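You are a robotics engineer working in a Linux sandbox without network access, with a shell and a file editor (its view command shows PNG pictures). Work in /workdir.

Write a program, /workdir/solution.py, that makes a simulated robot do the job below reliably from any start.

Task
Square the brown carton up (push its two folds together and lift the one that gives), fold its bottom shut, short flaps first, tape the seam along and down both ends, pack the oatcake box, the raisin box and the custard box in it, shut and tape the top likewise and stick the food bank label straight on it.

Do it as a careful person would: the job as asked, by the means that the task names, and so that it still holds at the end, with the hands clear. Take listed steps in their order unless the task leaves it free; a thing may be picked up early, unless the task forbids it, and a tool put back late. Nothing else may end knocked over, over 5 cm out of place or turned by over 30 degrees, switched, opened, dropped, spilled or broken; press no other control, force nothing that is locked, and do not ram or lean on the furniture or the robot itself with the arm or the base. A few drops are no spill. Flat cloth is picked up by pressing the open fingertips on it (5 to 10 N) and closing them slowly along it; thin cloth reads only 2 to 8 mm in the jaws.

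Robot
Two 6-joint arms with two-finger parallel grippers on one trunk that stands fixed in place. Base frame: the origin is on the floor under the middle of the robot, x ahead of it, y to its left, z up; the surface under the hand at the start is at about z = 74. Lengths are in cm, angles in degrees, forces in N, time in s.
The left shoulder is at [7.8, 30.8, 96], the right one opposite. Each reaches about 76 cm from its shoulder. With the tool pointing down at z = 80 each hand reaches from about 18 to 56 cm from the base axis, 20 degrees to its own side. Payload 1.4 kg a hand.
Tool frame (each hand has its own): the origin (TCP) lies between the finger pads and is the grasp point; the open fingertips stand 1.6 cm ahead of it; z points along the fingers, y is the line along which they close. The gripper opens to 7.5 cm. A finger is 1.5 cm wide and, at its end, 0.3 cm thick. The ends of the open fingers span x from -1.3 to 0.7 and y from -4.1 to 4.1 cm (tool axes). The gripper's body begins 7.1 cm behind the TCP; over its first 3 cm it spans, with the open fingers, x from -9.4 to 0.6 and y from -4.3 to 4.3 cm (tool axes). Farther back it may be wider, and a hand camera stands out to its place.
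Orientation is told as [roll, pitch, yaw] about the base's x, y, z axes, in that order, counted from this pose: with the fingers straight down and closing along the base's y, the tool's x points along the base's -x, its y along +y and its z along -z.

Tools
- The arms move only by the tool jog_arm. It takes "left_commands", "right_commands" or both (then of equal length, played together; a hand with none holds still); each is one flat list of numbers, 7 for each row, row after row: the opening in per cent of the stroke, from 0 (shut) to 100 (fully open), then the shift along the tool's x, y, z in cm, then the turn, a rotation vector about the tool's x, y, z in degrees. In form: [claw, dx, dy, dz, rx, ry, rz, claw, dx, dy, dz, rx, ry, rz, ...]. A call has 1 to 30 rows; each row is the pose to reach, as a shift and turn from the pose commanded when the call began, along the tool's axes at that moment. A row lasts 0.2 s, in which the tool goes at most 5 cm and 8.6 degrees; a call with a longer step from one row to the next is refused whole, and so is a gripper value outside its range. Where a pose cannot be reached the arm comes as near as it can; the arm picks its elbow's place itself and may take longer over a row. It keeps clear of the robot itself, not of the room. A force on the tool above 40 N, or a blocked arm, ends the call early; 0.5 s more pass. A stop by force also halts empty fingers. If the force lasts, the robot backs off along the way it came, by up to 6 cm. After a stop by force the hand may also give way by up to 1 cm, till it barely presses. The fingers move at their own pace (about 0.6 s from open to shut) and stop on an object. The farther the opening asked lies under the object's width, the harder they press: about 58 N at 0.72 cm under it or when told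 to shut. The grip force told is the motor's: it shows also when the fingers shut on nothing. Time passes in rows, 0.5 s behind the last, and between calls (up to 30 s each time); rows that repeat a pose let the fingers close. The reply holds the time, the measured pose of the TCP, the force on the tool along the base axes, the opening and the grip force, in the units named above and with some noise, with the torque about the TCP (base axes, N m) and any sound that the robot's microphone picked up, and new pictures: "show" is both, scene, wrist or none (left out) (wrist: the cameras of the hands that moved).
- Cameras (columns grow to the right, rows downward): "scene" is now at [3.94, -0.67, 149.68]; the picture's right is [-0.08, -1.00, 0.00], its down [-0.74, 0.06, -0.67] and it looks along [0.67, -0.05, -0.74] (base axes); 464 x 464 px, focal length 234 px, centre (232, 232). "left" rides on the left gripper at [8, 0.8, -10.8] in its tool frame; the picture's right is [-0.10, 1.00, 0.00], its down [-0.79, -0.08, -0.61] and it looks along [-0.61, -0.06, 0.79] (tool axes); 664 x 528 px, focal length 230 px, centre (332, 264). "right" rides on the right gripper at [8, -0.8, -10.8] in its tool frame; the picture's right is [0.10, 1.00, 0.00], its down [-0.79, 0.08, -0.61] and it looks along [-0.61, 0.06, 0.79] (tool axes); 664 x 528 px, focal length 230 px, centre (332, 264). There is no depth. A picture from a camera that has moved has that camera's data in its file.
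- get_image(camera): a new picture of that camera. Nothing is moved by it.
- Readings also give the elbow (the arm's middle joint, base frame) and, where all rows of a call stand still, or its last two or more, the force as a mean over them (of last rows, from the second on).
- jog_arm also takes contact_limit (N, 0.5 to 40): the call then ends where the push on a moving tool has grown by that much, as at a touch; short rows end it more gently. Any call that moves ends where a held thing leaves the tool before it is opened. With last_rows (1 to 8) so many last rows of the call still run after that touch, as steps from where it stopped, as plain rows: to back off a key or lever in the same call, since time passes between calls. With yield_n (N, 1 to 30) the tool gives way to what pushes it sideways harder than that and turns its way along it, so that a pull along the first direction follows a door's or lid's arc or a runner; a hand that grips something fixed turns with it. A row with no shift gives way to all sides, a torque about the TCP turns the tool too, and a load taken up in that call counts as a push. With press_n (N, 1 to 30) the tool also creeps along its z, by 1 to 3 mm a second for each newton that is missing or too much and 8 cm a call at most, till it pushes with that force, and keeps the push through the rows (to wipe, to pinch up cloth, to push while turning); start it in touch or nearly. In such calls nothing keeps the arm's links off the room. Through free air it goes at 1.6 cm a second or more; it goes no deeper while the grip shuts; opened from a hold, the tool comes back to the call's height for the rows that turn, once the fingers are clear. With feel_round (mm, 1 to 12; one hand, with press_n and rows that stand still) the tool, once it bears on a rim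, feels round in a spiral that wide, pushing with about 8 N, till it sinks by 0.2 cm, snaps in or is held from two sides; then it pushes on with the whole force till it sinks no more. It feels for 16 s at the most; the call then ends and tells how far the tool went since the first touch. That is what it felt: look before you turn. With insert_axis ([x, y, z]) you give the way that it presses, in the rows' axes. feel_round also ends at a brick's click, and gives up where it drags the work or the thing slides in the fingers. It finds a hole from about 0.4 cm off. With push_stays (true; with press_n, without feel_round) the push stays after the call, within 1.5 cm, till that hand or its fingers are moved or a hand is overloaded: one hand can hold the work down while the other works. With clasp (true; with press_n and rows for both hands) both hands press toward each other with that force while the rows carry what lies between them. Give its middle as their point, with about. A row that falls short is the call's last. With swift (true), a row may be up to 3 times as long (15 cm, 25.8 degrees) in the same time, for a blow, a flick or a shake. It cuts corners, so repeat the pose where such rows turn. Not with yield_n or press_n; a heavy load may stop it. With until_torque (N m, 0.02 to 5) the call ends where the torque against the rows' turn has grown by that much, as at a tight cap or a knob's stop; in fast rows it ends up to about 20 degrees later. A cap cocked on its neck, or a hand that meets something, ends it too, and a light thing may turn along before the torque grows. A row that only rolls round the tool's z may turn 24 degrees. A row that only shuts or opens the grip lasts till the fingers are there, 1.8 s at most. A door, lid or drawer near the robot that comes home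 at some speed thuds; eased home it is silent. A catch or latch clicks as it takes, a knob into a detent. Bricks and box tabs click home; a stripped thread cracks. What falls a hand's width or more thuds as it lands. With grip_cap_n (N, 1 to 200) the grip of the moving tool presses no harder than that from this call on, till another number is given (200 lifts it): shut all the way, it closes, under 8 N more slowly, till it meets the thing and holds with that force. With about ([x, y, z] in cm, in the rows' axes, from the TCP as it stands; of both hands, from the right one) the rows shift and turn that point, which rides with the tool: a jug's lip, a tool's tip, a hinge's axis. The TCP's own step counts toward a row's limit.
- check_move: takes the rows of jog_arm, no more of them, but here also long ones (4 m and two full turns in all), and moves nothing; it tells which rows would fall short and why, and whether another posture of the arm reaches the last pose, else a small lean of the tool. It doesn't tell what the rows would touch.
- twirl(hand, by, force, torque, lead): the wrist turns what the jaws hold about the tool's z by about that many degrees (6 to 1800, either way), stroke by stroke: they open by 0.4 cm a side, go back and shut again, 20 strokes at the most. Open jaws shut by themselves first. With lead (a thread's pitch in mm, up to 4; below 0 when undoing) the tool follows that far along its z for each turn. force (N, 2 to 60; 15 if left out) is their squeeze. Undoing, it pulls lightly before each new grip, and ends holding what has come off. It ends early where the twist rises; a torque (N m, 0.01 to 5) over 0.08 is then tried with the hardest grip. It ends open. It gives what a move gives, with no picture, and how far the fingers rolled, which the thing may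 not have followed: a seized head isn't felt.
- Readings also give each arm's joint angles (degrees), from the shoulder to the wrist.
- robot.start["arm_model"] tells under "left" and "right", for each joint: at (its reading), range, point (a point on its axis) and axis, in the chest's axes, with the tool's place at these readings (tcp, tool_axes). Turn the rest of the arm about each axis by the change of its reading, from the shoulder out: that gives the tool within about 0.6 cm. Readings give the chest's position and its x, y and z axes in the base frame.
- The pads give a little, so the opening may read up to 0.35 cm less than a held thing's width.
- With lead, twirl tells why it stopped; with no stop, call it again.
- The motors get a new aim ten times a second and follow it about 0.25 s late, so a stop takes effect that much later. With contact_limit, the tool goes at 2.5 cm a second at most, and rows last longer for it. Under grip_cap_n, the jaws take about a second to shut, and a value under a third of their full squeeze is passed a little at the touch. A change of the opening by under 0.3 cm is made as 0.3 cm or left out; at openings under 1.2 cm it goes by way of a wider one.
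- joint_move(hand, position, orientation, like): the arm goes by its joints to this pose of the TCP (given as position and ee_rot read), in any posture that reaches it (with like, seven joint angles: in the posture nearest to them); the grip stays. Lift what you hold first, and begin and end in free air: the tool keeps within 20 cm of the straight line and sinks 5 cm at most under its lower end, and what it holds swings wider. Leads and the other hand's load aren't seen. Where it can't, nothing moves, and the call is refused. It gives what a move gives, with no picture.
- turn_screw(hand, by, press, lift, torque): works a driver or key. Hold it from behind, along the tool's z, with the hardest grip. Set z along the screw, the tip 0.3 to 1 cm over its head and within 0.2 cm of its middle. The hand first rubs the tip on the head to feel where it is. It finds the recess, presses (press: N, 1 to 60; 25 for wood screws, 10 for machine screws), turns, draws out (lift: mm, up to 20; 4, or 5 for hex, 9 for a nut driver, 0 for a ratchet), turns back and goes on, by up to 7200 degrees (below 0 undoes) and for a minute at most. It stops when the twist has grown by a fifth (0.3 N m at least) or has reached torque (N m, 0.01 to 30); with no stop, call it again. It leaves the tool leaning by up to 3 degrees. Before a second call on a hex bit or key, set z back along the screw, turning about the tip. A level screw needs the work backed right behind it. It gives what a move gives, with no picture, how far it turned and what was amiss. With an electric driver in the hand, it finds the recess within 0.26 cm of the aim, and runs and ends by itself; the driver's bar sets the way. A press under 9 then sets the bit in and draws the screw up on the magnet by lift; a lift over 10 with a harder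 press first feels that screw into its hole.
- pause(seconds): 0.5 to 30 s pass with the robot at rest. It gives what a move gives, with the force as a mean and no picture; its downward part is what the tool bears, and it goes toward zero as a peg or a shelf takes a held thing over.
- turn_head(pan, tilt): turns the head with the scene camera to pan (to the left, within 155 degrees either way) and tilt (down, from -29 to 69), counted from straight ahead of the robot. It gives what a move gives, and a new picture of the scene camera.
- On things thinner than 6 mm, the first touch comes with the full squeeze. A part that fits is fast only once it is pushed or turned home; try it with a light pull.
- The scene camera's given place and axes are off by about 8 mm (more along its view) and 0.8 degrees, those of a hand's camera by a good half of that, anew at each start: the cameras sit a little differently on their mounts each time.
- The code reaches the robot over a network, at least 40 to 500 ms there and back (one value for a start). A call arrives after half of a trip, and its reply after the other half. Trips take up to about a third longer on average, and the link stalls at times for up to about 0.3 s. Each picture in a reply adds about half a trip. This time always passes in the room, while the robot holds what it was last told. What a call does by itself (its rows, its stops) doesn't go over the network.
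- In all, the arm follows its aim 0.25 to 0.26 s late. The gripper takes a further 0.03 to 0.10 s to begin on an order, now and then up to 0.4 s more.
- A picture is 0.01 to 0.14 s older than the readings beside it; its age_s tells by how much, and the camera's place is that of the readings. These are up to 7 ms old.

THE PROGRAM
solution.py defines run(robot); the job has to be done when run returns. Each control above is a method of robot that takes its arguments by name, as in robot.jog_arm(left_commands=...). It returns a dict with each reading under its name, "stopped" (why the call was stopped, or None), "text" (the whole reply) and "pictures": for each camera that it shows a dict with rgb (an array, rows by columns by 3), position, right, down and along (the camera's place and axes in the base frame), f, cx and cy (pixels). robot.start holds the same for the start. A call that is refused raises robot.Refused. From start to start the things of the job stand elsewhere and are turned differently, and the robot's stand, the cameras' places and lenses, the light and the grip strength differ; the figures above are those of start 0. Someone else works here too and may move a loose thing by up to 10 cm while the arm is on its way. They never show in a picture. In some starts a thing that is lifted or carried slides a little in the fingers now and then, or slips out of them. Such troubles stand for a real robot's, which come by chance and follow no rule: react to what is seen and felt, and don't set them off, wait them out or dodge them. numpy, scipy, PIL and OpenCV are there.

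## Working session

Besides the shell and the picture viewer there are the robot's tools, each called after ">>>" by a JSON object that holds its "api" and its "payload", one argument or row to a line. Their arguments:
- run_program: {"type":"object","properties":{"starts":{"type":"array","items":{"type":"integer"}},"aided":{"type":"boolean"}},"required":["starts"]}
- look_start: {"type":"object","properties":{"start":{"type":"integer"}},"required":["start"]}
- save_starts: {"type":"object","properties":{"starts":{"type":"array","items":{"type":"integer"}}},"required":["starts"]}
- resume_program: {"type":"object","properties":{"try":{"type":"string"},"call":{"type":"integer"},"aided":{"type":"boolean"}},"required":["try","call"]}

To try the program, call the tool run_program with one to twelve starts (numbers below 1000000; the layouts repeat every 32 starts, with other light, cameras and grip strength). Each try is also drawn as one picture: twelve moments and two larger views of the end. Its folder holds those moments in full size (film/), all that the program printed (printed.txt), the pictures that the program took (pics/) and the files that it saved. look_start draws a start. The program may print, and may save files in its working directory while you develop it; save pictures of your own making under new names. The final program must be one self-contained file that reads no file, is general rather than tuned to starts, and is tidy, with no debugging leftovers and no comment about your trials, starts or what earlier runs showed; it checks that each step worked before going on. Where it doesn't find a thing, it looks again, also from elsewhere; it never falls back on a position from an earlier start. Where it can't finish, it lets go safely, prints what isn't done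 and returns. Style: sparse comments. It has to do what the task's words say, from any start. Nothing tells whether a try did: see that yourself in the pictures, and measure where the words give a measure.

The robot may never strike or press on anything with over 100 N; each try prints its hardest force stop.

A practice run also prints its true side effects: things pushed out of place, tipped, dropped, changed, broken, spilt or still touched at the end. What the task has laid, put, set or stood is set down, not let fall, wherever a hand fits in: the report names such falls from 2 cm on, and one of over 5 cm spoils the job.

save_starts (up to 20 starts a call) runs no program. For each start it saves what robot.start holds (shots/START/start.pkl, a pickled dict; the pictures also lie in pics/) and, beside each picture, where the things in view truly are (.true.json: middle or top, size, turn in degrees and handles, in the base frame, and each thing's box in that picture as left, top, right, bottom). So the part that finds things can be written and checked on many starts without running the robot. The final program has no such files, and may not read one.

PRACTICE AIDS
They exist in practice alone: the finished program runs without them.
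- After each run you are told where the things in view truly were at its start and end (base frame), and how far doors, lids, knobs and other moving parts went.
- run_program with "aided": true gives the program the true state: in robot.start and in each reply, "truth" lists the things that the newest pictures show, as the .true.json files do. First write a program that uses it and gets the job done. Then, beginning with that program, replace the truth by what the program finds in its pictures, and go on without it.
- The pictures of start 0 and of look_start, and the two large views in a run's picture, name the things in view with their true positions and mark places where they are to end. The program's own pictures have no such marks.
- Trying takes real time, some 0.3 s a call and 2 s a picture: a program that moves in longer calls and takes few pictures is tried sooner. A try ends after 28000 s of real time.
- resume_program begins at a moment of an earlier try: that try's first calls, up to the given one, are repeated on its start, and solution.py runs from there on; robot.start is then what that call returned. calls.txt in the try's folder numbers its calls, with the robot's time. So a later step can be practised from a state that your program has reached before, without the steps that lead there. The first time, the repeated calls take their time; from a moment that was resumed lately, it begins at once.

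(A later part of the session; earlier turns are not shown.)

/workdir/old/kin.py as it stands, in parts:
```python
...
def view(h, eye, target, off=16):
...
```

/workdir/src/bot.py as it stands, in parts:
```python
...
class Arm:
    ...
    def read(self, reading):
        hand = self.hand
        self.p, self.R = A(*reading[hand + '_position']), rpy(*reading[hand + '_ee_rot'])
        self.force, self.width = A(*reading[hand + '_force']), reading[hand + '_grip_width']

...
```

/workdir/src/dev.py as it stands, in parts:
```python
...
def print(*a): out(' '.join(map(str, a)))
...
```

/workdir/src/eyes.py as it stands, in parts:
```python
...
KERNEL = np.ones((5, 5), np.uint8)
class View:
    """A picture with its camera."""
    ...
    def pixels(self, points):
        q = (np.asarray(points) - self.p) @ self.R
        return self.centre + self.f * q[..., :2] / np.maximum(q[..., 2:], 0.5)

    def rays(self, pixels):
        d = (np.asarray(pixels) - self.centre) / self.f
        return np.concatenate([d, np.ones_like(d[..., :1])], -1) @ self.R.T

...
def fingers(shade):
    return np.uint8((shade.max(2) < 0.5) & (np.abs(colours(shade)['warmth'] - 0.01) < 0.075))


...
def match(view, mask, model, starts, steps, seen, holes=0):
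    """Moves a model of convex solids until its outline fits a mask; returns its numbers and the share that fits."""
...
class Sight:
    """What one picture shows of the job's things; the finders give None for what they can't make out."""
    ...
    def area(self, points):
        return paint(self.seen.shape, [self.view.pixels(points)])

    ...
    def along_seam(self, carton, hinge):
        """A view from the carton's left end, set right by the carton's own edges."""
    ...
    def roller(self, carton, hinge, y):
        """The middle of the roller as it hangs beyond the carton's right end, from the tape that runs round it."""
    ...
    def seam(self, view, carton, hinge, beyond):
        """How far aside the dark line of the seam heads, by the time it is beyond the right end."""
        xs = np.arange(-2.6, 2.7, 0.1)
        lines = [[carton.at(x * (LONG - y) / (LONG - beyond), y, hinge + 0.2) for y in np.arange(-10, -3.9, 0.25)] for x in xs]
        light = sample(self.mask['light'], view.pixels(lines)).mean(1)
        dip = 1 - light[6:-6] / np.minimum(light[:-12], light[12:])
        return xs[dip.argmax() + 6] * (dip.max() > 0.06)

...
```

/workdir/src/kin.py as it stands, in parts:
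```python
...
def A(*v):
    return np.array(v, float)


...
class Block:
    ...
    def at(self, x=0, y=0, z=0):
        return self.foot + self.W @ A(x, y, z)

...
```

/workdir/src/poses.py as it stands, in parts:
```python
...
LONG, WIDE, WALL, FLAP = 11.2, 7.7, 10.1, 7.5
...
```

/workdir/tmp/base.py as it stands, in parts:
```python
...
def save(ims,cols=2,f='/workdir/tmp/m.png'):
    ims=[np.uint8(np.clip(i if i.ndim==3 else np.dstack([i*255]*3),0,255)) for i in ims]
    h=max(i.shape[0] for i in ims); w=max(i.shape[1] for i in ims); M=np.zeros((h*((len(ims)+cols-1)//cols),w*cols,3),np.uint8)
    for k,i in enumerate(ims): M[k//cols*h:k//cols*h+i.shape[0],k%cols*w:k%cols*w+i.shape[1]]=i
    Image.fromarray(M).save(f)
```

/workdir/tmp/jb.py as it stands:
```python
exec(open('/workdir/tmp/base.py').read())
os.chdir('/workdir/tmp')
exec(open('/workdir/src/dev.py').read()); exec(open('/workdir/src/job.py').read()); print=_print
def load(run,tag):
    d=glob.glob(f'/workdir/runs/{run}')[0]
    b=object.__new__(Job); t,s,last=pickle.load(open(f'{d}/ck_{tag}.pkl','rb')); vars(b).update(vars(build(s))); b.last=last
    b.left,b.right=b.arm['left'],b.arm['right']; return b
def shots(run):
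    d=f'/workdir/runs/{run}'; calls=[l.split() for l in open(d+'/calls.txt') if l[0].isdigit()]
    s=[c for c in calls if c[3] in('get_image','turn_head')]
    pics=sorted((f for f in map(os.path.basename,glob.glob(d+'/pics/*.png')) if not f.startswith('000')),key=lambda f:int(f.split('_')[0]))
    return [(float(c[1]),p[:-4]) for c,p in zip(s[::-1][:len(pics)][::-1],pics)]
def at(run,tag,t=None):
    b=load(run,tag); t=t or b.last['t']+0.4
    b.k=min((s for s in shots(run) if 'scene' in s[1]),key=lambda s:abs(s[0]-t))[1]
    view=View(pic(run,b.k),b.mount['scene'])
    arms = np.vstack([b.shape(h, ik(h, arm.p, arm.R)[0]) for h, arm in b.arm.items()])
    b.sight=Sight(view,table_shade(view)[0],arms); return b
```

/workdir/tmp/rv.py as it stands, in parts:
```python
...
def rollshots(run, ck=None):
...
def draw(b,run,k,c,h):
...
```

```bash
cd /workdir && grep "roller\|roll \|heard\|^tape_end\|taped\|\[gun \|gunup" runs/167_start2070/full.txt | sed -E 's/Le\[.*//; s/ +/ /g' | awk '/\[roll /{ if ($4=="-1" || $5!="0" && $4=="-6.50" && !(n++%2)) print; next} {print}' | head -64 | cut -c1-150; echo; grep "t11[0-9]\|t10[0-9]\|t12[0-9]" runs/167_start2066/full.txt | cut -c1-170
```

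```text
[gun t461] 2.18 
[gunup t463] red[48.0, -49.8, 83.9] y25 t1 [42.2 -55.2 84. ] 
[roller t476] [3.3 0.1 -0.6] true [38.9 -17.9 3.6] 92 -49.00 a-2.2 F [1.4 1.4 -1.8] [39.1 -0.8] 
[roll t493] -11.20 -6.50 7 0 [-0. -10.3 -6.4] true [36.6 -13.1 -6.5] 93 -45.00 a-2.2 F [-0.5 -4.9 -4.2] [39.1 -0.8] 
[roll t497] -10.30 -1 7 0 [-0.6 -10.1 -1.6] true [36.1 -13.1 -1.6] 92 -67.00 a-4.7 F [-1.8 -8.4 -8.9] [39.1 -0.8] 
[roll t499] -12.70 -1 0 0 [0. -12.7 -0.9] true [36.5 -14.5 -0.9] 92 -39.00 a-2.2 F [1.6 4.5 0.3] [39.1 -0.8] 
[roll t504] -11.20 -6.50 9 0 [-0. -9.8 -6.2] true [36.6 -13.4 -6.4] 93 -48.00 a-3.5 F [-0.6 -10.9 -7.8] [39.1 -0.8] 
[roll t508] -9.80 -1 9 0 [-0.3 -9.4 -1.6] true [36.6 -13.2 -1.7] 92 -69.00 a-6.0 F [-2. -11.9 -9.2] [39.1 -0.8] 
[roll t510] -12.70 -1 0 0 [0.2 -12.6 -0.5] true [36.6 -14.5 -0.7] 93 -35.00 a-2.4 F [1.5 3.4 1.3] [39.1 -0.8] 
[roll t516] -11.20 -6.50 11 0 [-0.2 -9.2 -6.1] true [36.7 -13.2 -6.5] 93 -52.00 a-3.5 F [-1.3 -14.2 -8.2] [39.1 -0.8] 
[roll t520] -9.50 -1 11 0 [-0.4 -9. -1.7] true [36.3 -13.1 -1.9] 92 -72.00 a-6.0 F [-1. -13.5 -8.7] [39.1 -0.8] 
[roll t522] -12.70 -1 0 0 [0.2 -12.7 -0.7] true [36.5 -14.6 -0.9] 93 -35.00 a-2.4 F [2.3 3.1 0.5] [39.1 -0.8] 
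tape_end: the tape does not catch on the wall
[gun t582] 2.18 
[gunup t584] red[49.3, -49.8, 83.8] y25 t1 [43.7 -55.1 83.9] 
 ! t591 heard: thud, thud
tape_end: an arm was stopped on its way
[gun t616] 2.18 Re[0.3 0. 0.2] lw=87
[gun t656] 2.18 
[gunup t658] red[42.1, -54.9, 83.5] y41 t1 [37.7 -61.9 83.7] 
[roller t670] [1.1 -0.2 -0.5] true [36.9 -16.3 4.1] 89 -129.00 a-1.0 F [-1.2 -1.3 -6.1] [39.1 0.3] 
[roll t685] -11.60 -6.50 7 0 [-0.6 -10.7 -6.4] true [36.1 -12.2 -6.3] 89 -115.00 a-2.9 F [1.9 -4.2 -1. ] [39.1 0.3] 
[roll t689] -10.70 -1 7 0 [-0.8 -10.5 -1.4] true [36. -12.2 -1.2] 89 -106.00 a-4.7 F [-2.7 -9.5 -7.9] [39.1 0.3] 
[roll t691] -13.10 -1 0 0 [-0.1 -13.4 -1. ] true [36.2 -13.7 -0.7] 89 -117.00 a-2.2 F [2.1 3.8 0. ] [39.1 0.3] 
[roll t697] -11.60 -6.50 9 0 [-0.4 -10.2 -6.4] true [36.4 -12.1 -6.4] 89 -107.00 a-2.9 F [-2.5 -8.8 -6. ] [39.1 0.3] 
[roll t700] -10.20 -1 9 0 [-0.8 -9.8 -1.4] true [36. -12. -1.3] 89 -103.00 a-5.3 F [-2.7 -11. -9.8] [39.1 0.3] 
[roll t702] -13.10 -1 0 0 [-0. -13.1 -0.9] true [36.3 -13.4 -0.7] 90 -106.00 a-1.6 F [0.5 2.9 0.5] [39.1 0.3] 
[roll t708] -11.60 -6.50 11 0 [-0.6 -9.7 -6.3] true [36.3 -12. -6.4] 89 -105.00 a-2.8 F [-0.1 -10.9 -3.6] [39.1 0.3] 
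[roll t712] -9.90 -1 11 0 [-0.8 -9.5 -1.7] true [36.1 -12. -1.7] 89 -104.00 a-6.0 F [-1.6 -13.7 -9.1] [39.1 0.3] 
[roll t714] -13.10 -1 0 0 [0.1 -13.2 -0.8] true [36.5 -13.5 -0.7] 90 -107.00 a-1.6 F [2. 3.2 1. ] [39.1 0.3] 
tape_end: the tape does not catch on the wall
[gun t769] 2.18 
[gunup t771] red[42.6, -54.4, 83.4] y41 t2 [38.2 -61.4 83.7] 
[roller t782] [0.4 0.1 -0.3] true [36.1 -16.3 4.1] 90 -109.00 a-1.6 F [1.4 2. 0.5] [39. 0.8] 
[roll t798] -11.10 -6.50 7 0 [-0.6 -10.2 -6.6] true [36.1 -11.4 -6.8] 90 -107.00 a-1.8 F [2.7 -2.8 -1.2] [39. 0.8] 
[roll t802] -10.20 -1 7 0 [-0.8 -10.1 -1.3] true [36. -11.6 -1.4] 89 -102.00 a-4.1 F [-2.9 -10.5 -8.5] [39. 0.8] 
[roll t804] -12.60 -1 0 0 [-0.1 -12.6 -0.8] true [36.3 -12.6 -0.8] 90 -103.00 a-1.0 F [-0.2 0.6 -4.5] [39. 0.8] 
[roll t810] -11.10 -6.50 9 0 [-0.5 -9.8 -6.5] true [36.2 -11.5 -6.7] 90 -100.00 a-2.4 F [-1.3 -10.9 -8.6] [39. 0.8] 
[roll t814] -9.80 -1 9 0 [-0.7 -9.4 -1.3] true [36.2 -11.3 -1.4] 89 -101.00 a-4.7 F [-2.1 -10.5 -9.9] [39. 0.8] 
[roll t815] -12.60 -1 0 0 [-0.5 -12.8 -0.9] true [35.7 -13. -1. ] 89 -113.00 a-1.8 F [1.9 4.9 -0.7] [39. 0.8] 
[roll t821] -11.10 -6.50 11 0 [-0.5 -9.3 -6.2] true [36.4 -11.6 -6.6] 90 -99.00 a-2.8 F [-1.7 -10. -4.1] [39. 0.8] 
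[roll t825] -9.40 -1 11 0 [-0.9 -9. -1.5] true [36.2 -11.5 -1.7] 89 -103.00 a-6.0 F [-2.4 -13.6 -9.1] [39. 0.8] 
[roll t827] -12.60 -1 0 0 [-0.6 -12.6 -1.1] true [35.9 -12.8 -1.2] 90 -106.00 a-1.6 F [-0.1 1.9 -2.4] [39. 0.8] 
tape_end: the tape does not catch on the wall
[gun t884] 2.18 
[gunup t886] red[42.7, -54.1, 83.5] y42 t1 [38.5 -61.2 83.9] 
[roller t898] [-0.5 -0.1 -0.2] true [35.7 -15.5 3.7] 89 -113.00 a-1.6 F [-1.6 -1.7 -7.8] [38.9 1.4] 
 ! t900 heard: thud
tape_end: an arm was stopped
[gun t926] 2.18 Re[-0. -0.2 0. ] lw=87
[gun t970] 2.18 
[gunup t972] red[43.0, -54.9, 83.6] y40 t1 [38.5 -61.9 83.8] 
[roller t983] [-1. 0.2 -0.1] true [34.4 -15. 4. ] 90 -107.00 a-2.2 F [3.3 2.2 -2.3] [38.6 1.9] 
[roll t1001] -11.20 -6.50 7 0 [-0.8 -10.3 -6.5] true [36. -10.3 -6.7] 90 -100.00 a-1.6 F [-1.9 -7.1 -6.4] [38.6 1.9] 
 ! t1004 heard: rip
[roll t1004] -10.30 -1 7 0 [-0.7 -10.3 -1.3] true [36. -10.5 -1.5] 90 -92.00 a-4.1 F [-2. -10.1 -7.8] [38.6 1.9] 
 ! t1019 heard: rip
 ! t1024 heard: rip, rip, rip
 ! t1028 heard: snap
[taped t1061] 1.00 5.20 lw=88
[gun t1156] 2.18 
[gunup t1158] red[43.5, -55.3, 83.6] y40 t1 [39. -62.3 84. ] 
[roller t1169] [-1.7 -0.1 -0.1] true [37.4 -18.1 3.9] 89 -139.00 a-1.6 F [0.9 1.2 -2.7] [39. -1.1] 
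 ! t1172 heard: thud

[survey t106] gun[33.2 -59.1]25 fee[63.1 9.3]33 oat[26.2 41.9]89 cus[35.7 42.4]-89 rai[44.7 43.7]89 
[carton t106] [37.6 -23.1] -6.00 h1.3 a-6 fit1.00 
[survey t106] gun[33.2 -59.1]25 fee[63.2 9.3]32 oat[26.3 42. ]89 cus[35.7 42.4]90 rai[44.8 43.7]89 
[carton t106] [37.7 -23.2] -5.60 h1.3 a-6 fit0.99 
[lay t106] [44. -14. 74.] 10 1.25 -15.54 
[unmoved t112] carton [0. 0.1] -0.40 1.00 Le[-0.1 -0.1 0.1] Re[-0.3 0.  0.1] lw=2
  ! t114 stopped in row 4 (right hand): the force on the tool passed its limit at 40 N (the readings are from after the stop); the commanded pose is now the measured one
[error t114] Le[0. 0. 0.] Re[0. 0. 0.] lw=2
[survey t123] gun[33.3 -59.1]26 fee[63.2 9.3]33 oat[26.3 42. ]89 cus[35.7 42.4]-89 rai[44.6 43.7]-90 
[carton t123] [37.8 -23.1] -6.70 h1.3 a-7 fit0.99 
[lay t123] [44. -14. 74.] 10 1.25 -14.49 
[unmoved t129] carton [0. 0.1] 0.40 1.00 Le[0.  0.1 -0.1] Re[-0.3 0.3 -0.1] lw=2
[clasp t1004] 0.19 Le[0.  0.7 -0.3] Re[0. -0.3 -0.1] btf=88 lw=88 rtf=91
[swung t1009] Le[-0.2 -0.2 -0.2] Re[-0.5 0.2 0.2] btf=88 lw=88 rtf=91
[survey t1016] fee[63.2 9.2]33 gun[32.1 -59.4]20 
[carton t1016] [37.4 -2. ] 46.10 h10.9 a46 fit1.00 
[unmoved t1020] carton [0.1 0. ] 0.80 0.99 Le[-0.1 -0.1 0.2] Re[0. -0.3 0. ] btf=88 lw=88 rtf=91
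[clasp t1024] 0.30 Le[0.6 0.9 -0.4] Re[-0.2 -0. -0.2] btf=88 lw=88 rtf=91
[swung t1029] Le[0.1 -0.1 -0.1] Re[-0.4 0.4 0.2] btf=88 lw=88 rtf=91
[survey t1036] fee[63.3 9.3]32 gun[32.1 -59.4]19 
[carton t1036] [37.7 -2. ] -39.70 h10.9 a-40 fit0.99 
[unmoved t1040] carton [0. -0.1] 0.00 1.00 Le[0.1 0.1 -0.1] Re[-0.3 -0.1 -0.3] btf=88 lw=88 rtf=91
[clasp t1045] 0.25 Le[0.7 0.6 -0.3] Re[-0.2 -0.1 -0.2] btf=88 lw=88 rtf=91
[swung t1050] Le[-0.5 -0.4 -0.4] Re[0.6 0.3 0.5] btf=88 lw=88 rtf=91
[survey t1057] fee[63.2 9.3]32 gun[32.1 -59.4]20 
[carton t1057] [38.7 -1.1] 6.00 h10.9 a6 fit1.00 
[unmoved t1062] carton [0. -0.1] -0.40 1.00 Le[-0.5 0.  0. ] btf=88 lw=88 rtf=91
[held t1066] Le[-0.1 0.2 -0.3] btf=88 lw=88 rtf=91
[unmoved t1071] tape gun [0.1 -0.2] -2.50 Le[-0.1 0.2 -0.3] Re[-0.4 -0.2 -0.2] btf=88 lw=88 rtf=91
[gun t1077] 2.18 Le[-0.1 0.2 -0.3] Re[-0.1 0.1 -0.3] btf=88 rtf=91
[gunup t1078] red[40.7, -54.9, 84.7] y18 t2 [34.5 -58.9 83.9] Le[-0.1 0.2 -0.3] Re[0.1 -0. -0.2] btf=88 rtf=91
[roller t1088] [0. 0. 0.] true [41.7 -17.  4.3] 94 -4.00 a0.1 F [-0.4 0.6 -3.1] [39.2 -1.1] Le[-0.1 0.2 -0.4] Re[0. -0. -0.] btf=88 rtf=91
[roll t1094] -13.20 -5.60 0 0 [-0.7 -13.3 -5.9] true [41.2 -14.3 -5.8] 94 -5.00 a0.1 F [-1.8 -2.1 -5.1] [39.2 -1.1] Le[-0.2 0.3 -0.5] Re[-0.3 -0.1 -0.3] btf=88 lw=88 rtf=
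[roll t1095] -12.40 -5.60 0 0 [-0.6 -12.4 -5.7] true [41. -13.6 -5.7] 94 -5.00 a-0.5 F [-2.5 -1.9 -5.7] [39.2 -1.1] Le[-0.2 0.3 -0.5] Re[-0.2 -0. -0.1] btf=88 lw=88 rtf=9
[roll t1096] -11.60 -5.60 0 0 [-0.5 -12.4 -5.8] true [41.2 -13.4 -5.8] 94 -17.00 a-1.0 F [-1.8 -3.5 -6.5] [39.2 -1.1] Le[-0.2 0.3 -0.5] Re[-0. -0.8 -0.2] btf=88 lw=88 rtf
[roll t1097] -10.80 -5.60 0 0 [-0.5 -12.3 -6. ] true [41. -13.5 -6. ] 94 -31.00 a-2.4 F [-1.5 -4.4 -6.2] [39.2 -1.1] Le[-0.2 0.3 -0.5] Re[0. -1.5 -0.4] btf=88 lw=88 rtf=9
  ! t1098 heard: rip
[roll t1098] -12.30 -5.60 7 0 [-0.5 -11.2 -5.5] true [41.3 -13.4 -5.8] 94 -16.00 a-1.0 F [3.9 -2.7 -0.7] [39.2 -1.1] Le[-0.1 0. -0.4] Re[-0.2 1.1 0.1] btf=88 lw=88 rtf=91
[roll t1099] -11.20 -5.60 7 0 [-0.4 -11.1 -5.7] true [41.5 -13.4 -5.9] 94 -31.00 a-2.4 F [0.9 -9.1 -4.1] [39.2 -1.1] Le[-0.1 0. -0.4] Re[-0.  0.1 -0.1] btf=88 lw=88 rtf=9
  ! t1101 heard: snap, rip, rip
[roll t1101] -11.20 -1 7 0 [-0.6 -11.1 -1.6] true [41.1 -13.4 -1.9] 94 -39.00 a-2.9 F [-0.5 -8.2 -9.4] [39.2 -1.1] Le[-0.1 0. -0.4] Re[-0.2 0.1 -0.6] btf=88 lw=88 rtf=91
[roll t1102] -12.30 -0.20 2.50 0 [0.4 -11.5  0.4] true [42.1 -13.2  0.3] 95 -4.00 a-0.5 F [3.  1.3 -1.3] [39.2 -1.1] Le[-0.1 0.2 -0.4] Re[0.7 0.9 0.6] btf=88 lw=88 rtf=91
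[roll t1103] -12.30 0.40 2.50 0 [0.4 -11.3  0.8] true [42.1 -13.  0.7] 96 0.00 a0.0 F [-1.4 -2.5 -7.9] [39.2 -1.1] Le[-0.1 0.2 -0.4] Re[0.7 1.1 0.4] btf=88 lw=88 rtf=91
[roll t1104] -12.30 1.00 2.50 0 [0.4 -9.6 1.9] true [42.2 -10.9  1.9] 96 28.00 a3.2 F [-2. -0.6 -6.7] [39.2 -1.1] Le[-0.1 0.2 -0.4] Re[0.6 2.8 0.9] btf=88 lw=88 rtf=91
[roll t1106] -9.50 2.10 0 0 [-0.3 -9.1 2.3] true [41.2 -10.3  2.2] 95 -2.00 a0.1 F [-2. -2.4 -6.7] [39.2 -1.1] Le[-0.1 0.3 -0.4] Re[0.1 0.4 0.2] btf=88 lw=88 rtf=91
  ! t1107 heard: rip
[roll t1107] -9.50 1.30 0 -2 [-0.4 -9.7 1.5] true [40.9 -10.7  1.5] 94 -18.00 a-1.0 F [2.7 0.5 0.8] [39.2 -1.1] Le[-0.1 0.3 -0.4] Re[0. -0.2 0.2] btf=89 lw=88 rtf=91
[roll t1108] -9.70 1.30 0 -7.80 [-0.3 -10.  1.4] true [41. -10.8  1.5] 94 -10.00 a-1.0 F [0.8 1.3 5.3] [39.2 -1.1] Le[-0.1 0.3 -0.4] Re[0.2 -0.3 0.1] btf=89 lw=88 rtf=91
[roll t1109] -9.90 1.30 0 -7.80 [-0.3 -10.  1.4] true [41.1 -10.8  1.5] 94 -5.00 a-0.5 F [1.2 2.9 6. ] [39.2 -1.1] Le[-0.1 0.3 -0.4] Re[0.1 -0.1 0.1] btf=89 lw=88 rtf=91
  ! t1113 heard: rip, rip, rip
[roll t1113] 2.10 1.60 0.90 -7.80 [-0.6 2.5 1.6] true [39.5 1.6 1.5] 94 3.00 a0.1 F [-1.1 -4.4 0.7] [39.2 -1.1] Le[-0.1 0.2 -0.5] Re[-0.1 0.4 0. ] btf=89 lw=88 rtf=91
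  ! t1117 heard: snap
[gundown t1125] red[40.4, -55.0, 84.9] y18 t2 [34.2 -59.  84.1] 2.18 Le[-0.2 0.2 -0.5] Re[-0.2 -0.2 0. ] btf=89 lw=88 rtf=91
[survey t1148] fee[63.1 9.3]33 gun[31.6 -58.9]17 
[carton t1148] [38.8 -1.2] 6.00 h10.9 a6 fit1.00 
[taped t1148] 1.00 6.20 
[survey t1148] fee[63.2 9.3]33 gun[31.5 -59. ]18 
[carton t1148] [38.8 -1.2] 6.00 h10.9 a6 fit1.00 
[unmoved t1154] carton [0. 0.] 0.00 0.99 Le[-0.1 -0.  0.1] Re[-0.2 0.2 0.5] btf=89 lw=88 rtf=91
[survey t1167] fee[63.2 9.3]33 gun[31.5 -59. ]18 
[carton t1167] [32.6 -1.5] -0.70 h10.9 a-1 fit0.99 
[unmoved t1172] label [0.1 -0.5] 0.00 Re[0.2 0.2 0.3] btf=89 lw=88 rtf=91
[pinch t1180] right 55 foo[62.5, 8.6, 81.8] y-57 t0 Re[-0.5 -0.4 -0.5] btf=89 lw=88 rtf=91
[unmoved t1187] carton [-0.1 -0.1] 0.40 0.99 Re[0.  0.1 -0. ] btf=89 lw=88 rtf=91
[over t1187] foo[29.8, -3.5, 92.2] y0 t47 -0.72 [-0.  1.3 0. ] -2.86 Re[0.  0.1 -0. ] btf=89 lw=88 rtf=91
[laid t1194] foo[35.2, -0.2, 85.7] y1 t3 Re[-0.2 0.  0.7] btf=89 lw=88
[survey t1216] fee[63.2 9.3]33 gun[31.5 -58.9]18 
[carton t1216] [32.5 -1.5] -0.40 h10.9 a-0 fit0.99 
[unmoved t1222] carton [0. 0.] 0.00 0.99 Le[-0.3 0.3 -0.2] Re[-0.3 -0. -0.2] btf=89 lw=88 rtf=91
[survey t1235] fee[63.2 9.3]33 gun[31.5 -58.9]18 
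[carton t1235] [38.5 -1.3] 1.50 h10.9 a2 fit0.99 
[done t1235] foo[41.2, -0.4, 84.8] y4 t0 1.50 [2.6 0.8 10.8] 2.74 
[unmoved t1240] carton [0. -0.1] -0.40 1.00 Le[-0. -0.3 -0.2] btf=89 lw=88 rtf=91
[survey t1263] fee[63.2 9.3]33 gun[31.5 -59. ]18 
```

```bash
cd /workdir && grep -n "def roller" -A40 src/eyes.py | sed -n 1,48p; cat tmp/rv.py; sed -n 1,135p src/eyes.py
```

```text
441:    def roller(self, carton, hinge, y):
442-        """The middle of the roller as it hangs beyond the carton's right end, from the tape that runs round it."""
443-        view, xs, zs = self.along_seam(carton, hinge), np.arange(-8, 8, 0.15), np.arange(-1, 8, 0.15)
444-        warmth = sample(self.mask['warmth'], view.pixels([[carton.at(x, y + 0.7, hinge + z) for z in zs] for x in xs]))
445-        end = np.pad(np.ones((32, 10), np.float32), ((6, 6), (4, 0)))
446-        score = cv2.matchTemplate(np.float32(warmth), end / end.sum() - (1 - end) / (1 - end).sum(), cv2.TM_CCORR)
447-        i, k = np.unravel_index(score.argmax(), score.shape)
448-        if score.max() < 0.04:
449-            return None
450-        return carton.at(xs[i + 21] - self.seam(view, carton, hinge, y + 0.7) / 2, y, hinge + zs[k + 4] + 0.7)
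451-
452-    def seam(self, view, carton, hinge, beyond):
453-        """How far aside the dark line of the seam heads, by the time it is beyond the right end."""
454-        xs = np.arange(-2.6, 2.7, 0.1)
455-        lines = [[carton.at(x * (LONG - y) / (LONG - beyond), y, hinge + 0.2) for y in np.arange(-10, -3.9, 0.25)] for x in xs]
456-        light = sample(self.mask['light'], view.pixels(lines)).mean(1)
457-        dip = 1 - light[6:-6] / np.minimum(light[:-12], light[12:])
458-        return xs[dip.argmax() + 6] * (dip.max() > 0.06)
459-
460-    def label_end(self, guess, side):
461-        """The free end of the held label, against the card below it; the hand is on the given side."""
462-        xs, ys = np.arange(-6, 6, 0.15), np.arange(-4, 4, 0.15)
463-        paper = 1 - self.share('card', [[guess.at(x, side * y) for y in ys] for x in xs])
464-        k = np.argmax(paper.sum(0) * 0.15 > 4.5)
465-        run = paper[:, k + 2:k + 6].mean(1) if 0 < k < len(ys) - 9 else xs * 0
466-        if not 6 < run.sum() * 0.15 < 9.5:
467-            return None
468-        middle = xs @ run / run.sum() - 0.5
469-        rows = np.abs(xs - middle) < 3.1
470-        slope, y = np.polyfit(xs[rows] - middle, side * (ys[k + 8] - paper[rows, :k + 8].sum(1) * 0.15), 1)
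471-        return Block(guess.at(middle, y), guess.yaw + heading((1, slope)), LABEL)
472-
473-    def stuck_label(self, carton, place):
474-        def model(x, y, yaw):
475-            return [Block((x, y, place.foot[2]), yaw, (LABEL[1], LABEL[0], 0)).corners()]
476-
477-        top = self.area(Block(place.foot, place.yaw, (2 * WIDE - 1, 2 * LONG - 1.6, 0)).corners())
478-        (x, y, yaw), fit = match(self.view, 1 - self.mask['card'], model, [(*place.foot[:2], place.yaw)], (0.6, 0.6, 4), top)
479-        return Block((x, y, place.foot[2]), yaw, LABEL) if fit > 0.65 else None
exec(open('/workdir/tmp/jb.py').read())
def rollshots(run, ck=None):
    L=open(f'/workdir/runs/{run}/full.txt').read().split('\n'); res=[]; c=None
    S=[s for s in shots(run) if 'left' in s[1]]
    for l in L:
        m=re.match(r'\[carton t\d+\] \[([-\d.]+) +([-\d.]+) *\] ([-\d.]+) h([\d.]+)',l)
        if m: c=[float(v) for v in m.groups()]
        m=re.match(r'\[roller t(\d+)\] (\[.*?\]|False) (true \[.*?\])?',l)
        if m: res.append((min(S,key=lambda s:abs(s[0]-int(m[1])))[1],Block((c[0],c[1],TABLE),c[2],(15.8,22.8,c[3])),UPTURNED if c[3]>17 else UPRIGHT,m[2],m[3]))
    return res
def sightof(b,run,k):
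    sight=Sight(View(pic(run,k),b.mount['left']),b.white['left'])
    sight.seen=1-cv2.dilate(cv2.medianBlur(fingers(sight.shade),15),KERNEL)*(np.arange(528)[:,None]>215).astype(np.uint8)
    return sight
def draw(b,run,k,c,h):
    sight=sightof(b,run,k); v=sight.along_seam(c,h); im=cv2.resize(np.uint8(v.rgb),None,fx=2,fy=2)
    P=lambda p,v=v: tuple(np.int32(v.pixels(p)*2+0.5))
    for vv,col in ((sight.view,(255,255,0)),(v,(0,255,0))):
        for a,e in (((-WIDE,LONG,h),(-WIDE,-LONG,h)),((WIDE,LONG,h),(WIDE,-LONG,h)),((WIDE,-LONG,h),(-WIDE,-LONG,h)),((0,LONG,h),(0,-LONG,h)),((WIDE,LONG,h),(WIDE,LONG,h-9)),((-WIDE,LONG,h),(-WIDE,LONG,h-9))):
            cv2.line(im,P(c.at(*a),vv),P(c.at(*e),vv),col,1)
    r=sight.roller(c,h,-LONG-5)
    if r is not None: cv2.circle(im,P(r),4,(255,0,0),-1); r=c.W.T@(r-c.at(z=h))
    return im[200:700,280:1060],r,sight.seam(v,c,h,-LONG-4.3)
if __name__=='__main__':
    b=load('159_start1046','long1'); ims=[]
    for run in ('160_start1046','161_start1046'):
        for k,c,h,*more in rollshots(run):
            im,r,s=draw(b,run,k,c,h); ims.append(im); print(run,k,c.foot,c.yaw,r,s,more)
    Image.fromarray(np.hstack(ims)).save('/workdir/tmp/m.png')


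# ---------------------------------------------------------------- vision

PLATE_EDGES = 16.35, -8.2, 44.1, 85
KERNEL = np.ones((5, 5), np.uint8)


class View:
    """A picture with its camera."""

    def __init__(self, picture, mount=(0, 0, 0, 0, 0, 0)):
        self.picture, self.rgb = picture, np.asarray(picture['rgb'], np.float32)
        R = Rot.from_matrix(np.column_stack([picture[k] for k in ('right', 'down', 'along')])).as_matrix()
        self.R, self.p = R @ rotv(mount[3:]), A(*picture['position']) + R @ A(*mount[:3])
        self.f, self.centre = picture['f'], A(picture['cx'], picture['cy']) - 0.5

    def pixels(self, points):
        q = (np.asarray(points) - self.p) @ self.R
        return self.centre + self.f * q[..., :2] / np.maximum(q[..., 2:], 0.5)

    def rays(self, pixels):
        d = (np.asarray(pixels) - self.centre) / self.f
        return np.concatenate([d, np.ones_like(d[..., :1])], -1) @ self.R.T

    def onto(self, pixels, z):
        """Where the rays through these pixels meet a level."""
        d = self.rays(pixels)
        return self.p + d * (z - self.p[2]) / np.minimum(d[..., 2:], -0.01)


def sample(image, pixels):
    grid = np.float32(pixels).reshape(len(pixels), -1, 2)
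    return cv2.remap(image, grid, None, cv2.INTER_LINEAR, borderMode=cv2.BORDER_REPLICATE).reshape(pixels.shape[:-1] + image.shape[2:])


def grid(xs, ys, z):
    return np.stack(np.meshgrid(xs, ys, [z], indexing='ij'), -1)[:, :, 0]


def fit_mount(picture, edges, crossing, reaches, spread):
    """How a camera sits off its given pose, from points on known edges, each with its ways outward and along."""
    points, outward, along = np.array(edges).transpose(1, 0, 2)
    mount, camera = np.zeros(6), {**picture, 'rgb': 0}
    for reach in reaches:
        pixels = View(camera, mount).pixels(points[:, None] + outward[:, None] * np.linspace(-reach, reach, 81)[:, None])
        k, good = crossing(pixels)

        def misfit(m):
            view = View(camera, m)
            normal = np.cross(view.rays(pixels[np.arange(len(k)), k]), along)
            off = (((points - view.p) * normal).sum(1) / np.linalg.norm(normal, axis=1))[good]
            return np.r_[off / (1 + np.abs(off) * 4) ** 0.5 / 0.55, m / spread]

        mount = least_squares(misfit, mount).x
    return mount


def find_mount(picture):
    """The scene camera's mount, from the edges of the robot's own dark base plate."""
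    def crossing(pixels):
        grey = sample(View(picture).rgb.mean(2), pixels)
        dark, light = np.median(grey[:, :15], 1), np.percentile(grey[:, -25:], 60, 1)
        k = (grey > (dark + light)[:, None] / 2).argmax(1)
        return k, (light > dark * 1.5) & (dark < np.median(dark) * 1.4) & (k > 5)

    front, back, side, level = PLATE_EDGES
    edges = [(A(front, y, level), X, Y) for y in np.arange(-38, 39, 1.5)]
    edges += [(A(back, s * y, level), -X, Y) for y in np.arange(14, 39, 1.0) for s in (1, -1)]
    edges += [(A(x, s * side, level), Y * s, X) for x in np.r_[-6.5:0:0.4, 13.8:15.3:0.3] for s in (1, -1)]
    return fit_mount(picture, edges, crossing, (3.5, 1.6, 1.2), A(0.5, 0.5, 1.2, 0.6, 0.6, 0.6))


def table_shade(view):
    """The table's own colour as it drifts across the picture, and on the whole."""
    h, w = view.rgb.shape[:2]
    pixels = view.pixels(grid(np.arange(22, 78, 1.5), np.arange(-70, 46, 1.5), TABLE)).reshape(-1, 2)
    pixels = pixels[((pixels > 0) & (pixels < (w - 1, h - 1))).all(1)]
    colour = np.log(sample(cv2.blur(view.rgb, (3, 3)), pixels) + 1)
    low, high = pixels.min(0), pixels.max(0)

    def terms(p):
        u, v = np.moveaxis((np.clip(p, low, high) - low) / (high - low) - 0.5, -1, 0)
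        return np.stack([u * 0 + 1, u, v, u * u, u * v, v * v], -1)

    white = np.median(colour[colour[:, 2] >= np.percentile(colour[:, 2], 60)], 0)
    colour -= white
    k, M = np.zeros((6, 3)), terms(pixels)
    for limit in (0.2, 0.12, 0.07, 0.05):
        off = colour - M @ k
        good = (np.abs(off.mean(1)) < limit * 1.5) & (np.ptp(off, axis=1) < limit * 0.7)
        k = np.linalg.solve(M[good].T @ M[good] + np.diag([0.1, 0.3, 0.3, 0.6, 0.6, 0.6]), M[good].T @ colour[good])
    return np.exp(white + terms(np.stack(np.meshgrid(np.arange(w), np.arange(h)), -1)) @ k), np.exp(white + colour[good].mean(0))


def ramp(v, low, high):
    return np.clip((v - low) / (high - low), 0, 1)


def colours(shade):
    """How much each pixel looks like each of the job's materials, from 0 to 1."""
    r, g, b = np.moveaxis(shade, -1, 0)
    total = r + g + b + 0.25
    red, yellow = (r - g) / total, (g - b) / total
    warm = ramp(red + yellow, 0.02, 0.115) * ramp(yellow - 0.25 * red, -0.01, 0.015)
    raisin = ramp(yellow - red, 0.04, 0.1) * ramp(yellow, 0.04, 0.09)
    return {'oatcake box': ramp(-red - yellow, 0.03, 0.11) * ramp(-yellow, 0.01, 0.04),
            'raisin box': raisin,
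            'custard box': ramp(red, 0.02, 0.07) * ramp(-yellow - 0.1 * red, -0.005, 0.012),
            'red': ramp(red - yellow, 0.07, 0.16) * ramp(yellow + 0.12 * red, -0.005, 0.012),
            'card': warm * (1 - raisin),
            'warmth': red + yellow,
            'light': r + g + b,
            'dark': ramp(total, 3, 1.4) * ramp(red + yellow, 0.04, 0.02),
            'table': ramp(total, 2.5, 2.9) * ramp(np.abs(red) + np.abs(yellow), 0.04, 0.025) * ramp(red, -0.02, -0.008)}


def blobs(mask, join=1):
    """The pixels of each patch in a mask, largest first."""
    solid = np.uint8(mask > 0.5)
    count, labels = cv2.connectedComponents(cv2.dilate(solid, np.ones((join, join), np.uint8)))
    return sorted((np.argwhere((labels == i) & (solid > 0))[:, ::-1] for i in range(1, count)), key=len, reverse=True)


def fingers(shade):
    return np.uint8((shade.max(2) < 0.5) & (np.abs(colours(shade)['warmth'] - 0.01) < 0.075))


def find_hand_mount(picture, white, arm):
    """How a hand's camera sits off its given place, from the tips of the open fingers."""
    view = View(picture)
    dark = cv2.medianBlur(fingers(cv2.blur(view.rgb, (3, 3)) / np.float32(white)), 5)
    tips, found = [arm.point(A(0.15, s * 4, 1.6)) for s in (1, -1)], []
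    for u, v in np.int32(view.pixels(tips)):
        pixels = max(blobs(dark[v - 22:v + 45, u - 30:u + 30]), key=len, default=np.zeros((1, 2)))
```

```bash
cd /workdir && sed -n 135,190p src/eyes.py; grep -n "def along_seam" -A16 src/eyes.py; cat > tmp/t1.py <<'E'
__name__='x'
exec(open('/workdir/tmp/rv.py').read())
ims=[]
for run,idx in (('167_start2070',(0,1)),('167_start2066',(0,3))):
    b=load(run,'long1'); S=rollshots(run)
    for i in idx:
        k,c,h,*more=S[i]; im,r,s=draw(b,run,k,c,h); ims.append(im); print(run,k,c.foot,c.yaw,r,round(s,1),more)
Image.fromarray(np.vstack([np.hstack(ims[:2]),np.hstack(ims[2:])])).save('/workdir/tmp/m.png')
E
python3 tmp/t1.py
```

```text
        pixels = max(blobs(dark[v - 22:v + 45, u - 30:u + 30]), key=len, default=np.zeros((1, 2)))
        found.append(pixels[pixels[:, 1] < pixels[:, 1].min() + 3].mean(0) + (u - 30, v - 22))
    fit = least_squares(lambda m: np.r_[(View(picture, (*m, 0, 0, 0)).pixels(tips) - found).ravel(), m * 2], np.zeros(3))
    return np.r_[fit.x * (fit.cost < 25), 0, 0, 0]


def paint(shape, outlines, zoom=1, holes=0):
    """Fills the hulls of some sets of pixels; the last ones may be holes."""
    canvas = np.zeros(shape[:2], np.uint8)
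    for i, pixels in enumerate(outlines):
        points = np.int32(np.clip((np.asarray(pixels) + 0.5) * zoom - 0.5, -9e3, 9e3) * 16)
        cv2.fillConvexPoly(canvas, cv2.convexHull(points), int(i < len(outlines) - holes), shift=4)
    return canvas


def match(view, mask, model, starts, steps, seen, holes=0):
    """Moves a model of convex solids until its outline fits a mask; returns its numbers and the share that fits."""
    pixels = np.vstack([view.pixels(solid) for start in starts for solid in model(*start)])
    margin = max(np.ptp(pixels, axis=0).max() * 0.3, 8)
    low = np.int32(np.clip(pixels.min(0) - margin, 0, A(*mask.shape[::-1]) - 2))
    high = np.int32(np.maximum(pixels.max(0) + margin, low + 2))
    window = np.s_[low[1]:high[1], low[0]:high[0]]
    zoom = int(np.clip(380 / (high - low).max(), 1, 6))
    gain = (2 * mask[window] - 1) * seen[window]
    gain = cv2.resize(cv2.GaussianBlur(np.float32(gain), (0, 0), 0.9), None, fx=zoom, fy=zoom)

    def cover(numbers):
        return paint(gain.shape, [view.pixels(solid) - low for solid in model(*numbers)], zoom, holes)

    def score(numbers):
        canvas = cover(numbers)
        return cv2.mean(gain, canvas)[0] * cv2.countNonZero(canvas)

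    def climb(numbers, sizes):
        best = score(numbers)
        for size in sizes:
            for _ in range(12):
                moves = [numbers + s * size * step for step in np.diag(steps) for s in (1, -1)]
                moves += [(a + b) - numbers for a, b in combinations(sorted(moves, key=score)[-3:], 2)]
                top, move = max(((score(m), m) for m in moves), key=lambda m: m[0])
                if top <= best:
                    break
                best, numbers = top, move
        return best, numbers

    rough = sorted((A(*start) for start in starts), key=score)[-3:]
    numbers = climb(max((climb(start, (1, 0.5)) for start in rough), key=lambda m: m[0])[1], (0.25, 0.12, 0.06))[1]
    inside, patch = cover(numbers) > 0, gain > 0
    return numbers, (inside & patch).sum() / max((inside & (gain < 0) | patch).sum(), 1)


def filled(mask, pixels):
    """A patch with its print and its holes filled in."""
    hull = paint(mask.shape, [pixels])
    return np.maximum(mask * cv2.dilate(hull, np.ones((3, 3), np.uint8)), cv2.erode(hull, np.ones((3, 3), np.uint8)))

427:    def along_seam(self, carton, hinge):
428-        """A view from the carton's left end, set right by the carton's own edges."""
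429-        def crossing(pixels):
430-            card = sample(self.mask['card'], pixels)
431-            inner, outer = (cv2.blur(np.float32(v), (7, 1)) for v in (card, (1 - card) * sample(self.seen, pixels)))
432-            step = inner[:, :-8] * outer[:, 8:]
433-            return (step - np.abs(np.arange(-36, 37)) / 150).argmax(1) + 4, step.max(1) > 0.6
434-
435-        ways = carton.W.T
436-        edges = [(carton.at(s * WIDE, y, hinge + 0.1), ways[0] * s, ways[1]) for y in np.arange(-6, 11, 0.5) for s in (1, -1)]
437-        edges += [(carton.at(s * WIDE, LONG, hinge - z), ways[0] * s, ways[2]) for z in np.arange(0.5, 9, 0.4) for s in (1, -1)]
438-        edges += [(carton.at(s * x, -LONG, hinge + 0.2), ways[2], ways[0]) for x in np.arange(4, 7.1, 0.3) for s in (1, -1)]
439-        return View(self.view.picture, fit_mount(self.view.picture, edges, crossing, (3.5, 3, 2, 2), A(4, 4, 4, 20, 20, 20)))
440-
441-    def roller(self, carton, hinge, y):
442-        """The middle of the roller as it hangs beyond the carton's right end, from the tape that runs round it."""
443-        view, xs, zs = self.along_seam(carton, hinge), np.arange(-8, 8, 0.15), np.arange(-1, 8, 0.15)
167_start2070 269_left [39.  -0.8 74. ] 0.8 [ -0.6 -16.2   3.8] 0.0 ['[3.3 0.1 -0.6]', 'true [38.9 -17.9  3.6]']
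167_start2070 367_left [39.1  0.3 74. ] -1.5 [ -1.2 -16.2   3.9] 0.0 ['[1.1 -0.2 -0.5]', 'true [36.9 -16.3  4.1]']
167_start2066 262_left [38.5  0.4 74. ] -4.6 [  0.5 -16.2   3.5] 1.1 ['[0.9 0. -0.3]', 'true [37.2 -15.8  3.8]']
167_start2066 684_left [38.7 -1.1 74. ] 6.0 [ -0.4 -16.2   4.2] -0.8 ['[0. 0. 0.]', 'true [41.7 -17.  4.3]']
```

View /workdir/tmp/m.png

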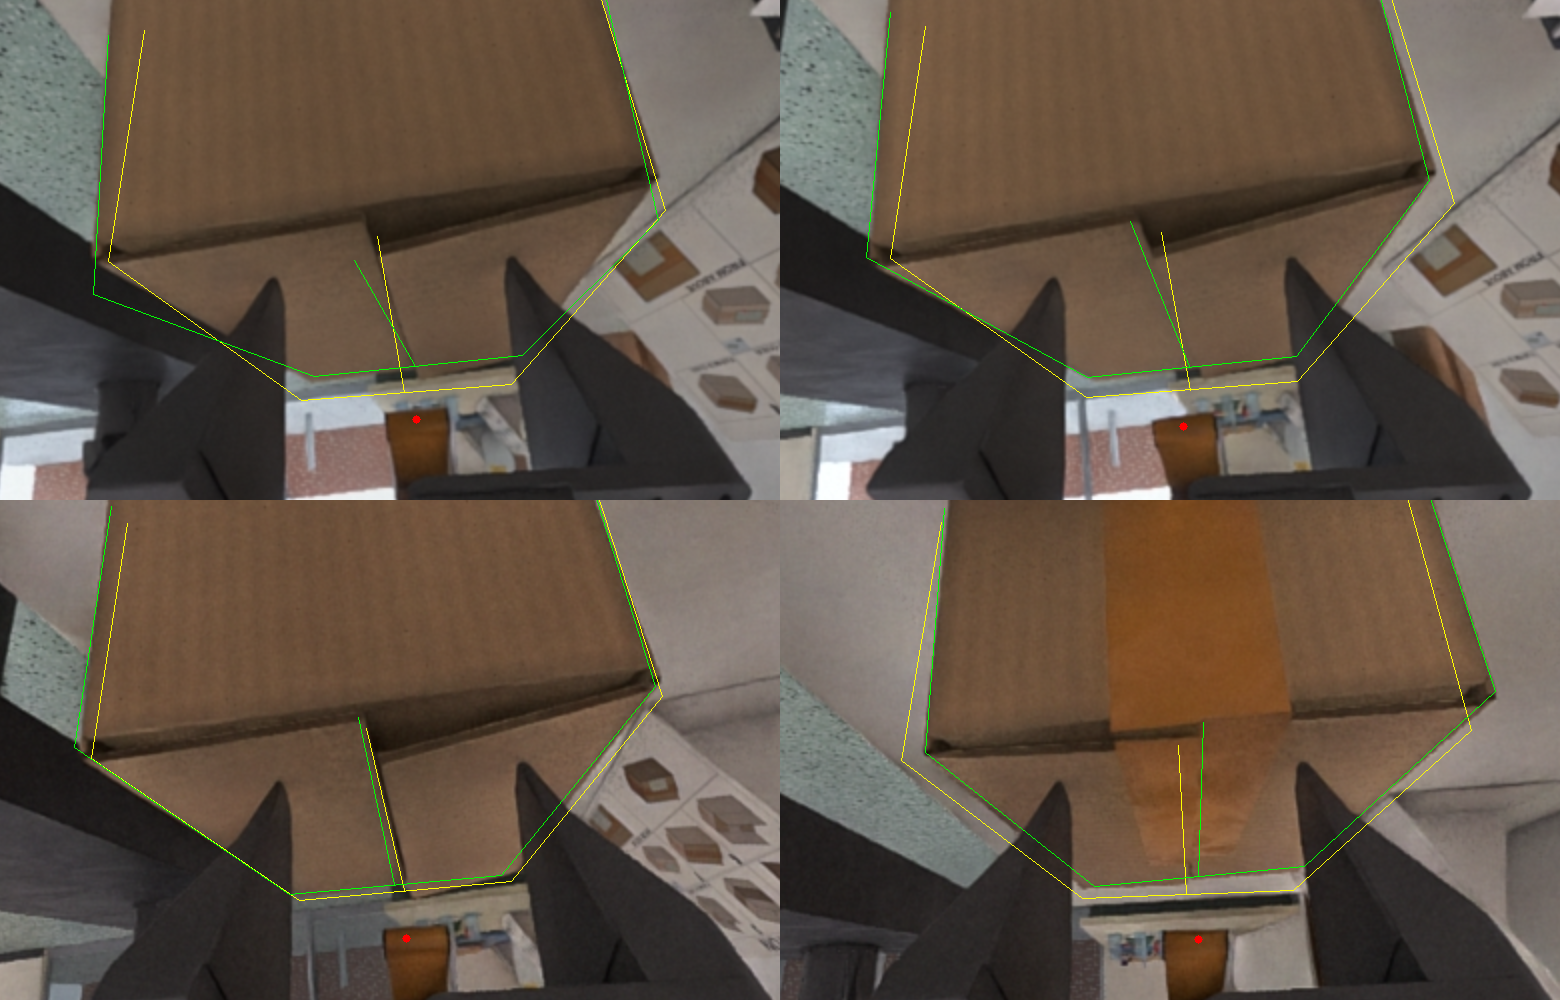

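```bash
cd /workdir && cat > tmp/rd.py <<'E'
__name__='x'
exec(open('/workdir/tmp/rv.py').read())
CR=Rot.from_matrix(np.column_stack([[-0.10,1,0],[-0.79,-0.08,-0.61],[-0.61,-0.06,0.79]])).as_matrix()
def sightof(b,run,k):
    p=pic(run,k); sight=Sight(View(p,b.mount['left']),b.white['left']); v=View(p)
    R=v.R@CR.T; P=v.p-R@A(8,0.8,-10.8)
    wedge=sight.area([P+R@A(0.7,s*(3.75+y),z) for s in (1,-1) for y,z in ((1,2.4),(6,-6),(6,-13))])
    sight.seen=1-cv2.dilate(cv2.medianBlur(fingers(sight.shade),15),KERNEL)*wedge
    return sight
def cases():
    out=[]
    for f in sorted(glob.glob('/workdir/runs/1[4-9]*_start*/ck_begin.pkl')):
        run=f.split('/')[3]
        if not glob.glob(f'/workdir/runs/{run}/pics/*left.png'): continue
        T=re.findall(r'\[roller t\d+\] (\[.*?\]|False)(.*)',open(f'/workdir/runs/{run}/full.txt').read())
        if not T: continue
        for (k,c,h,on,_),(o,rest) in zip(rollshots(run),T):
            m=re.match(r' true \[(.*?)\].*? F \[.*?\] \[(.*?)\]',rest) or re.match(r' true \[(.*?)\].*?walls \[.*?\]\]? \[(.*?)\]',rest)
            if not m or on=='False': continue
            r=A(*map(float,m[1].split())); s=A(*map(float,m[2].split()))
            if len(s)!=2: continue
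            out.append((run,k,c,h,float(on[1:].split()[0])-0.4,(r[:2]-s)@(c.W@X)[:2],r[2]))
    return out
B={}
def body(run):
    if run not in B: B[run]=load(run,'begin')
    return B[run]
E
cat > tmp/t2.py <<'E'
exec(open('/workdir/tmp/rd.py').read())
C=cases(); print(len(C)); R=[]
for run,k,c,h,on,tx,tz in C:
    s=sightof(body(run),run,k); r=s.roller(c,h,-LONG-5); r=c.W.T@(r-c.at(z=h)) if r is not None else A(9,9,9)
    v=s.along_seam(c,h); sm=s.seam(v,c,h,-LONG-4.3)
    px=v.pixels(c.at(r[0]+sm/2,-LONG-4.3,h+r[2])); d=c.W.T@s.view.rays(px); o=c.W.T@(s.view.p-c.foot); raw=(o+d*(-LONG-4.3-o[1])/d[1])[0]
    R.append((on,r[0],sm,raw,tx,r[2]-tz))
R=np.array(R); pickle.dump(R,open('rd.pkl','wb'))
print('online-offline',np.percentile(np.abs(R[:,0]-R[:,1]),[50,90,99]))
for n,e in (('prior',-0.4-R[:,4]),('cur',R[:,1]-R[:,4]),('noseam',R[:,1]+R[:,2]/2-R[:,4]),('fullseam',R[:,1]-R[:,2]/2-R[:,4]),('raw',R[:,3]-R[:,4])): print(n,round(e.mean(),2),round(e.std(),2),np.percentile(e,[1,5,50,95,99]))
for c,r in zip(C,R):
    if abs(r[1]-r[4])>1.4: print(c[0],c[1],r)
E
python3 tmp/t2.py
```

```text
261
online-offline [0.1 0.6 2. ]
prior -0.15 1.56 [-4.3 -2.8 -0.1  1.9  2.3]
cur -0.07 0.79 [-1.5 -1.2 -0.2  1.2  2.8]
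noseam -0.05 0.9 [-1.8 -1.4 -0.1  1.3  2.8]
fullseam -0.1 0.76 [-1.3 -1.1 -0.1  1.   2.8]
raw 0.06 0.91 [-1.5 -1.3  0.   1.5  1.9]
142_start12 842_left [-1.1 -1.1 -0.6 -0.   0.5  0.4]
144_start23 697_left [-4.  -4.1 -0.  -3.4 -2.  -0. ]
147_start64 666_left [-0.5 -0.5 -0.8  0.1  1.1  0.3]
147_start90 646_left [-1.6 -0.9 -0.  -1.3 -2.5  0.8]
147_start90 704_left [-0.5 -0.3 -0.3 -1.6 -2.5  0.8]
159_start1026 278_left [ 1.2  1.3  0.   1.2 -0.9 -0.2]
167_start1046 296_left [ 1.4  1.2 -0.  -1.1 -1.7 -0.3]
167_start1046 459_left [ 3.1  1.   0.  -0.6 -1.8 -0.1]
167_start1046 515_left [-1.   1.9 -0.  -1.1 -2.1 -0.7]
167_start1046 595_left [ 1.6  1.9 -0.  -1.4 -1.6  0.2]
167_start2051 698_left [ 0.  -0.2 -0.6  0.2  1.3  0.3]
```

```bash
cd /workdir && cat > tmp/t3.py <<'E'
exec(open('/workdir/tmp/rd.py').read())
C={(c[0],c[1]):c for c in cases()}; ims=[]
for key in (('167_start1046','296_left'),('167_start1046','595_left'),('159_start1026','278_left')):
    run,k,c,h,*_=C[key]; im,r,s=draw(body(run),run,k,c,h); s=sightof(body(run),run,k)
    m=cv2.resize(np.uint8(np.dstack([s.mask['card'],s.mask['card'],1-s.seen])*255),None,fx=2,fy=2)[200:700,280:1060]
    ims.append(cv2.resize(np.vstack([im,m]),None,fx=.8,fy=.8))
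Image.fromarray(np.hstack(ims)).save('/workdir/tmp/m.png')
E
python3 tmp/t3.py
```

```text
(no output)
```

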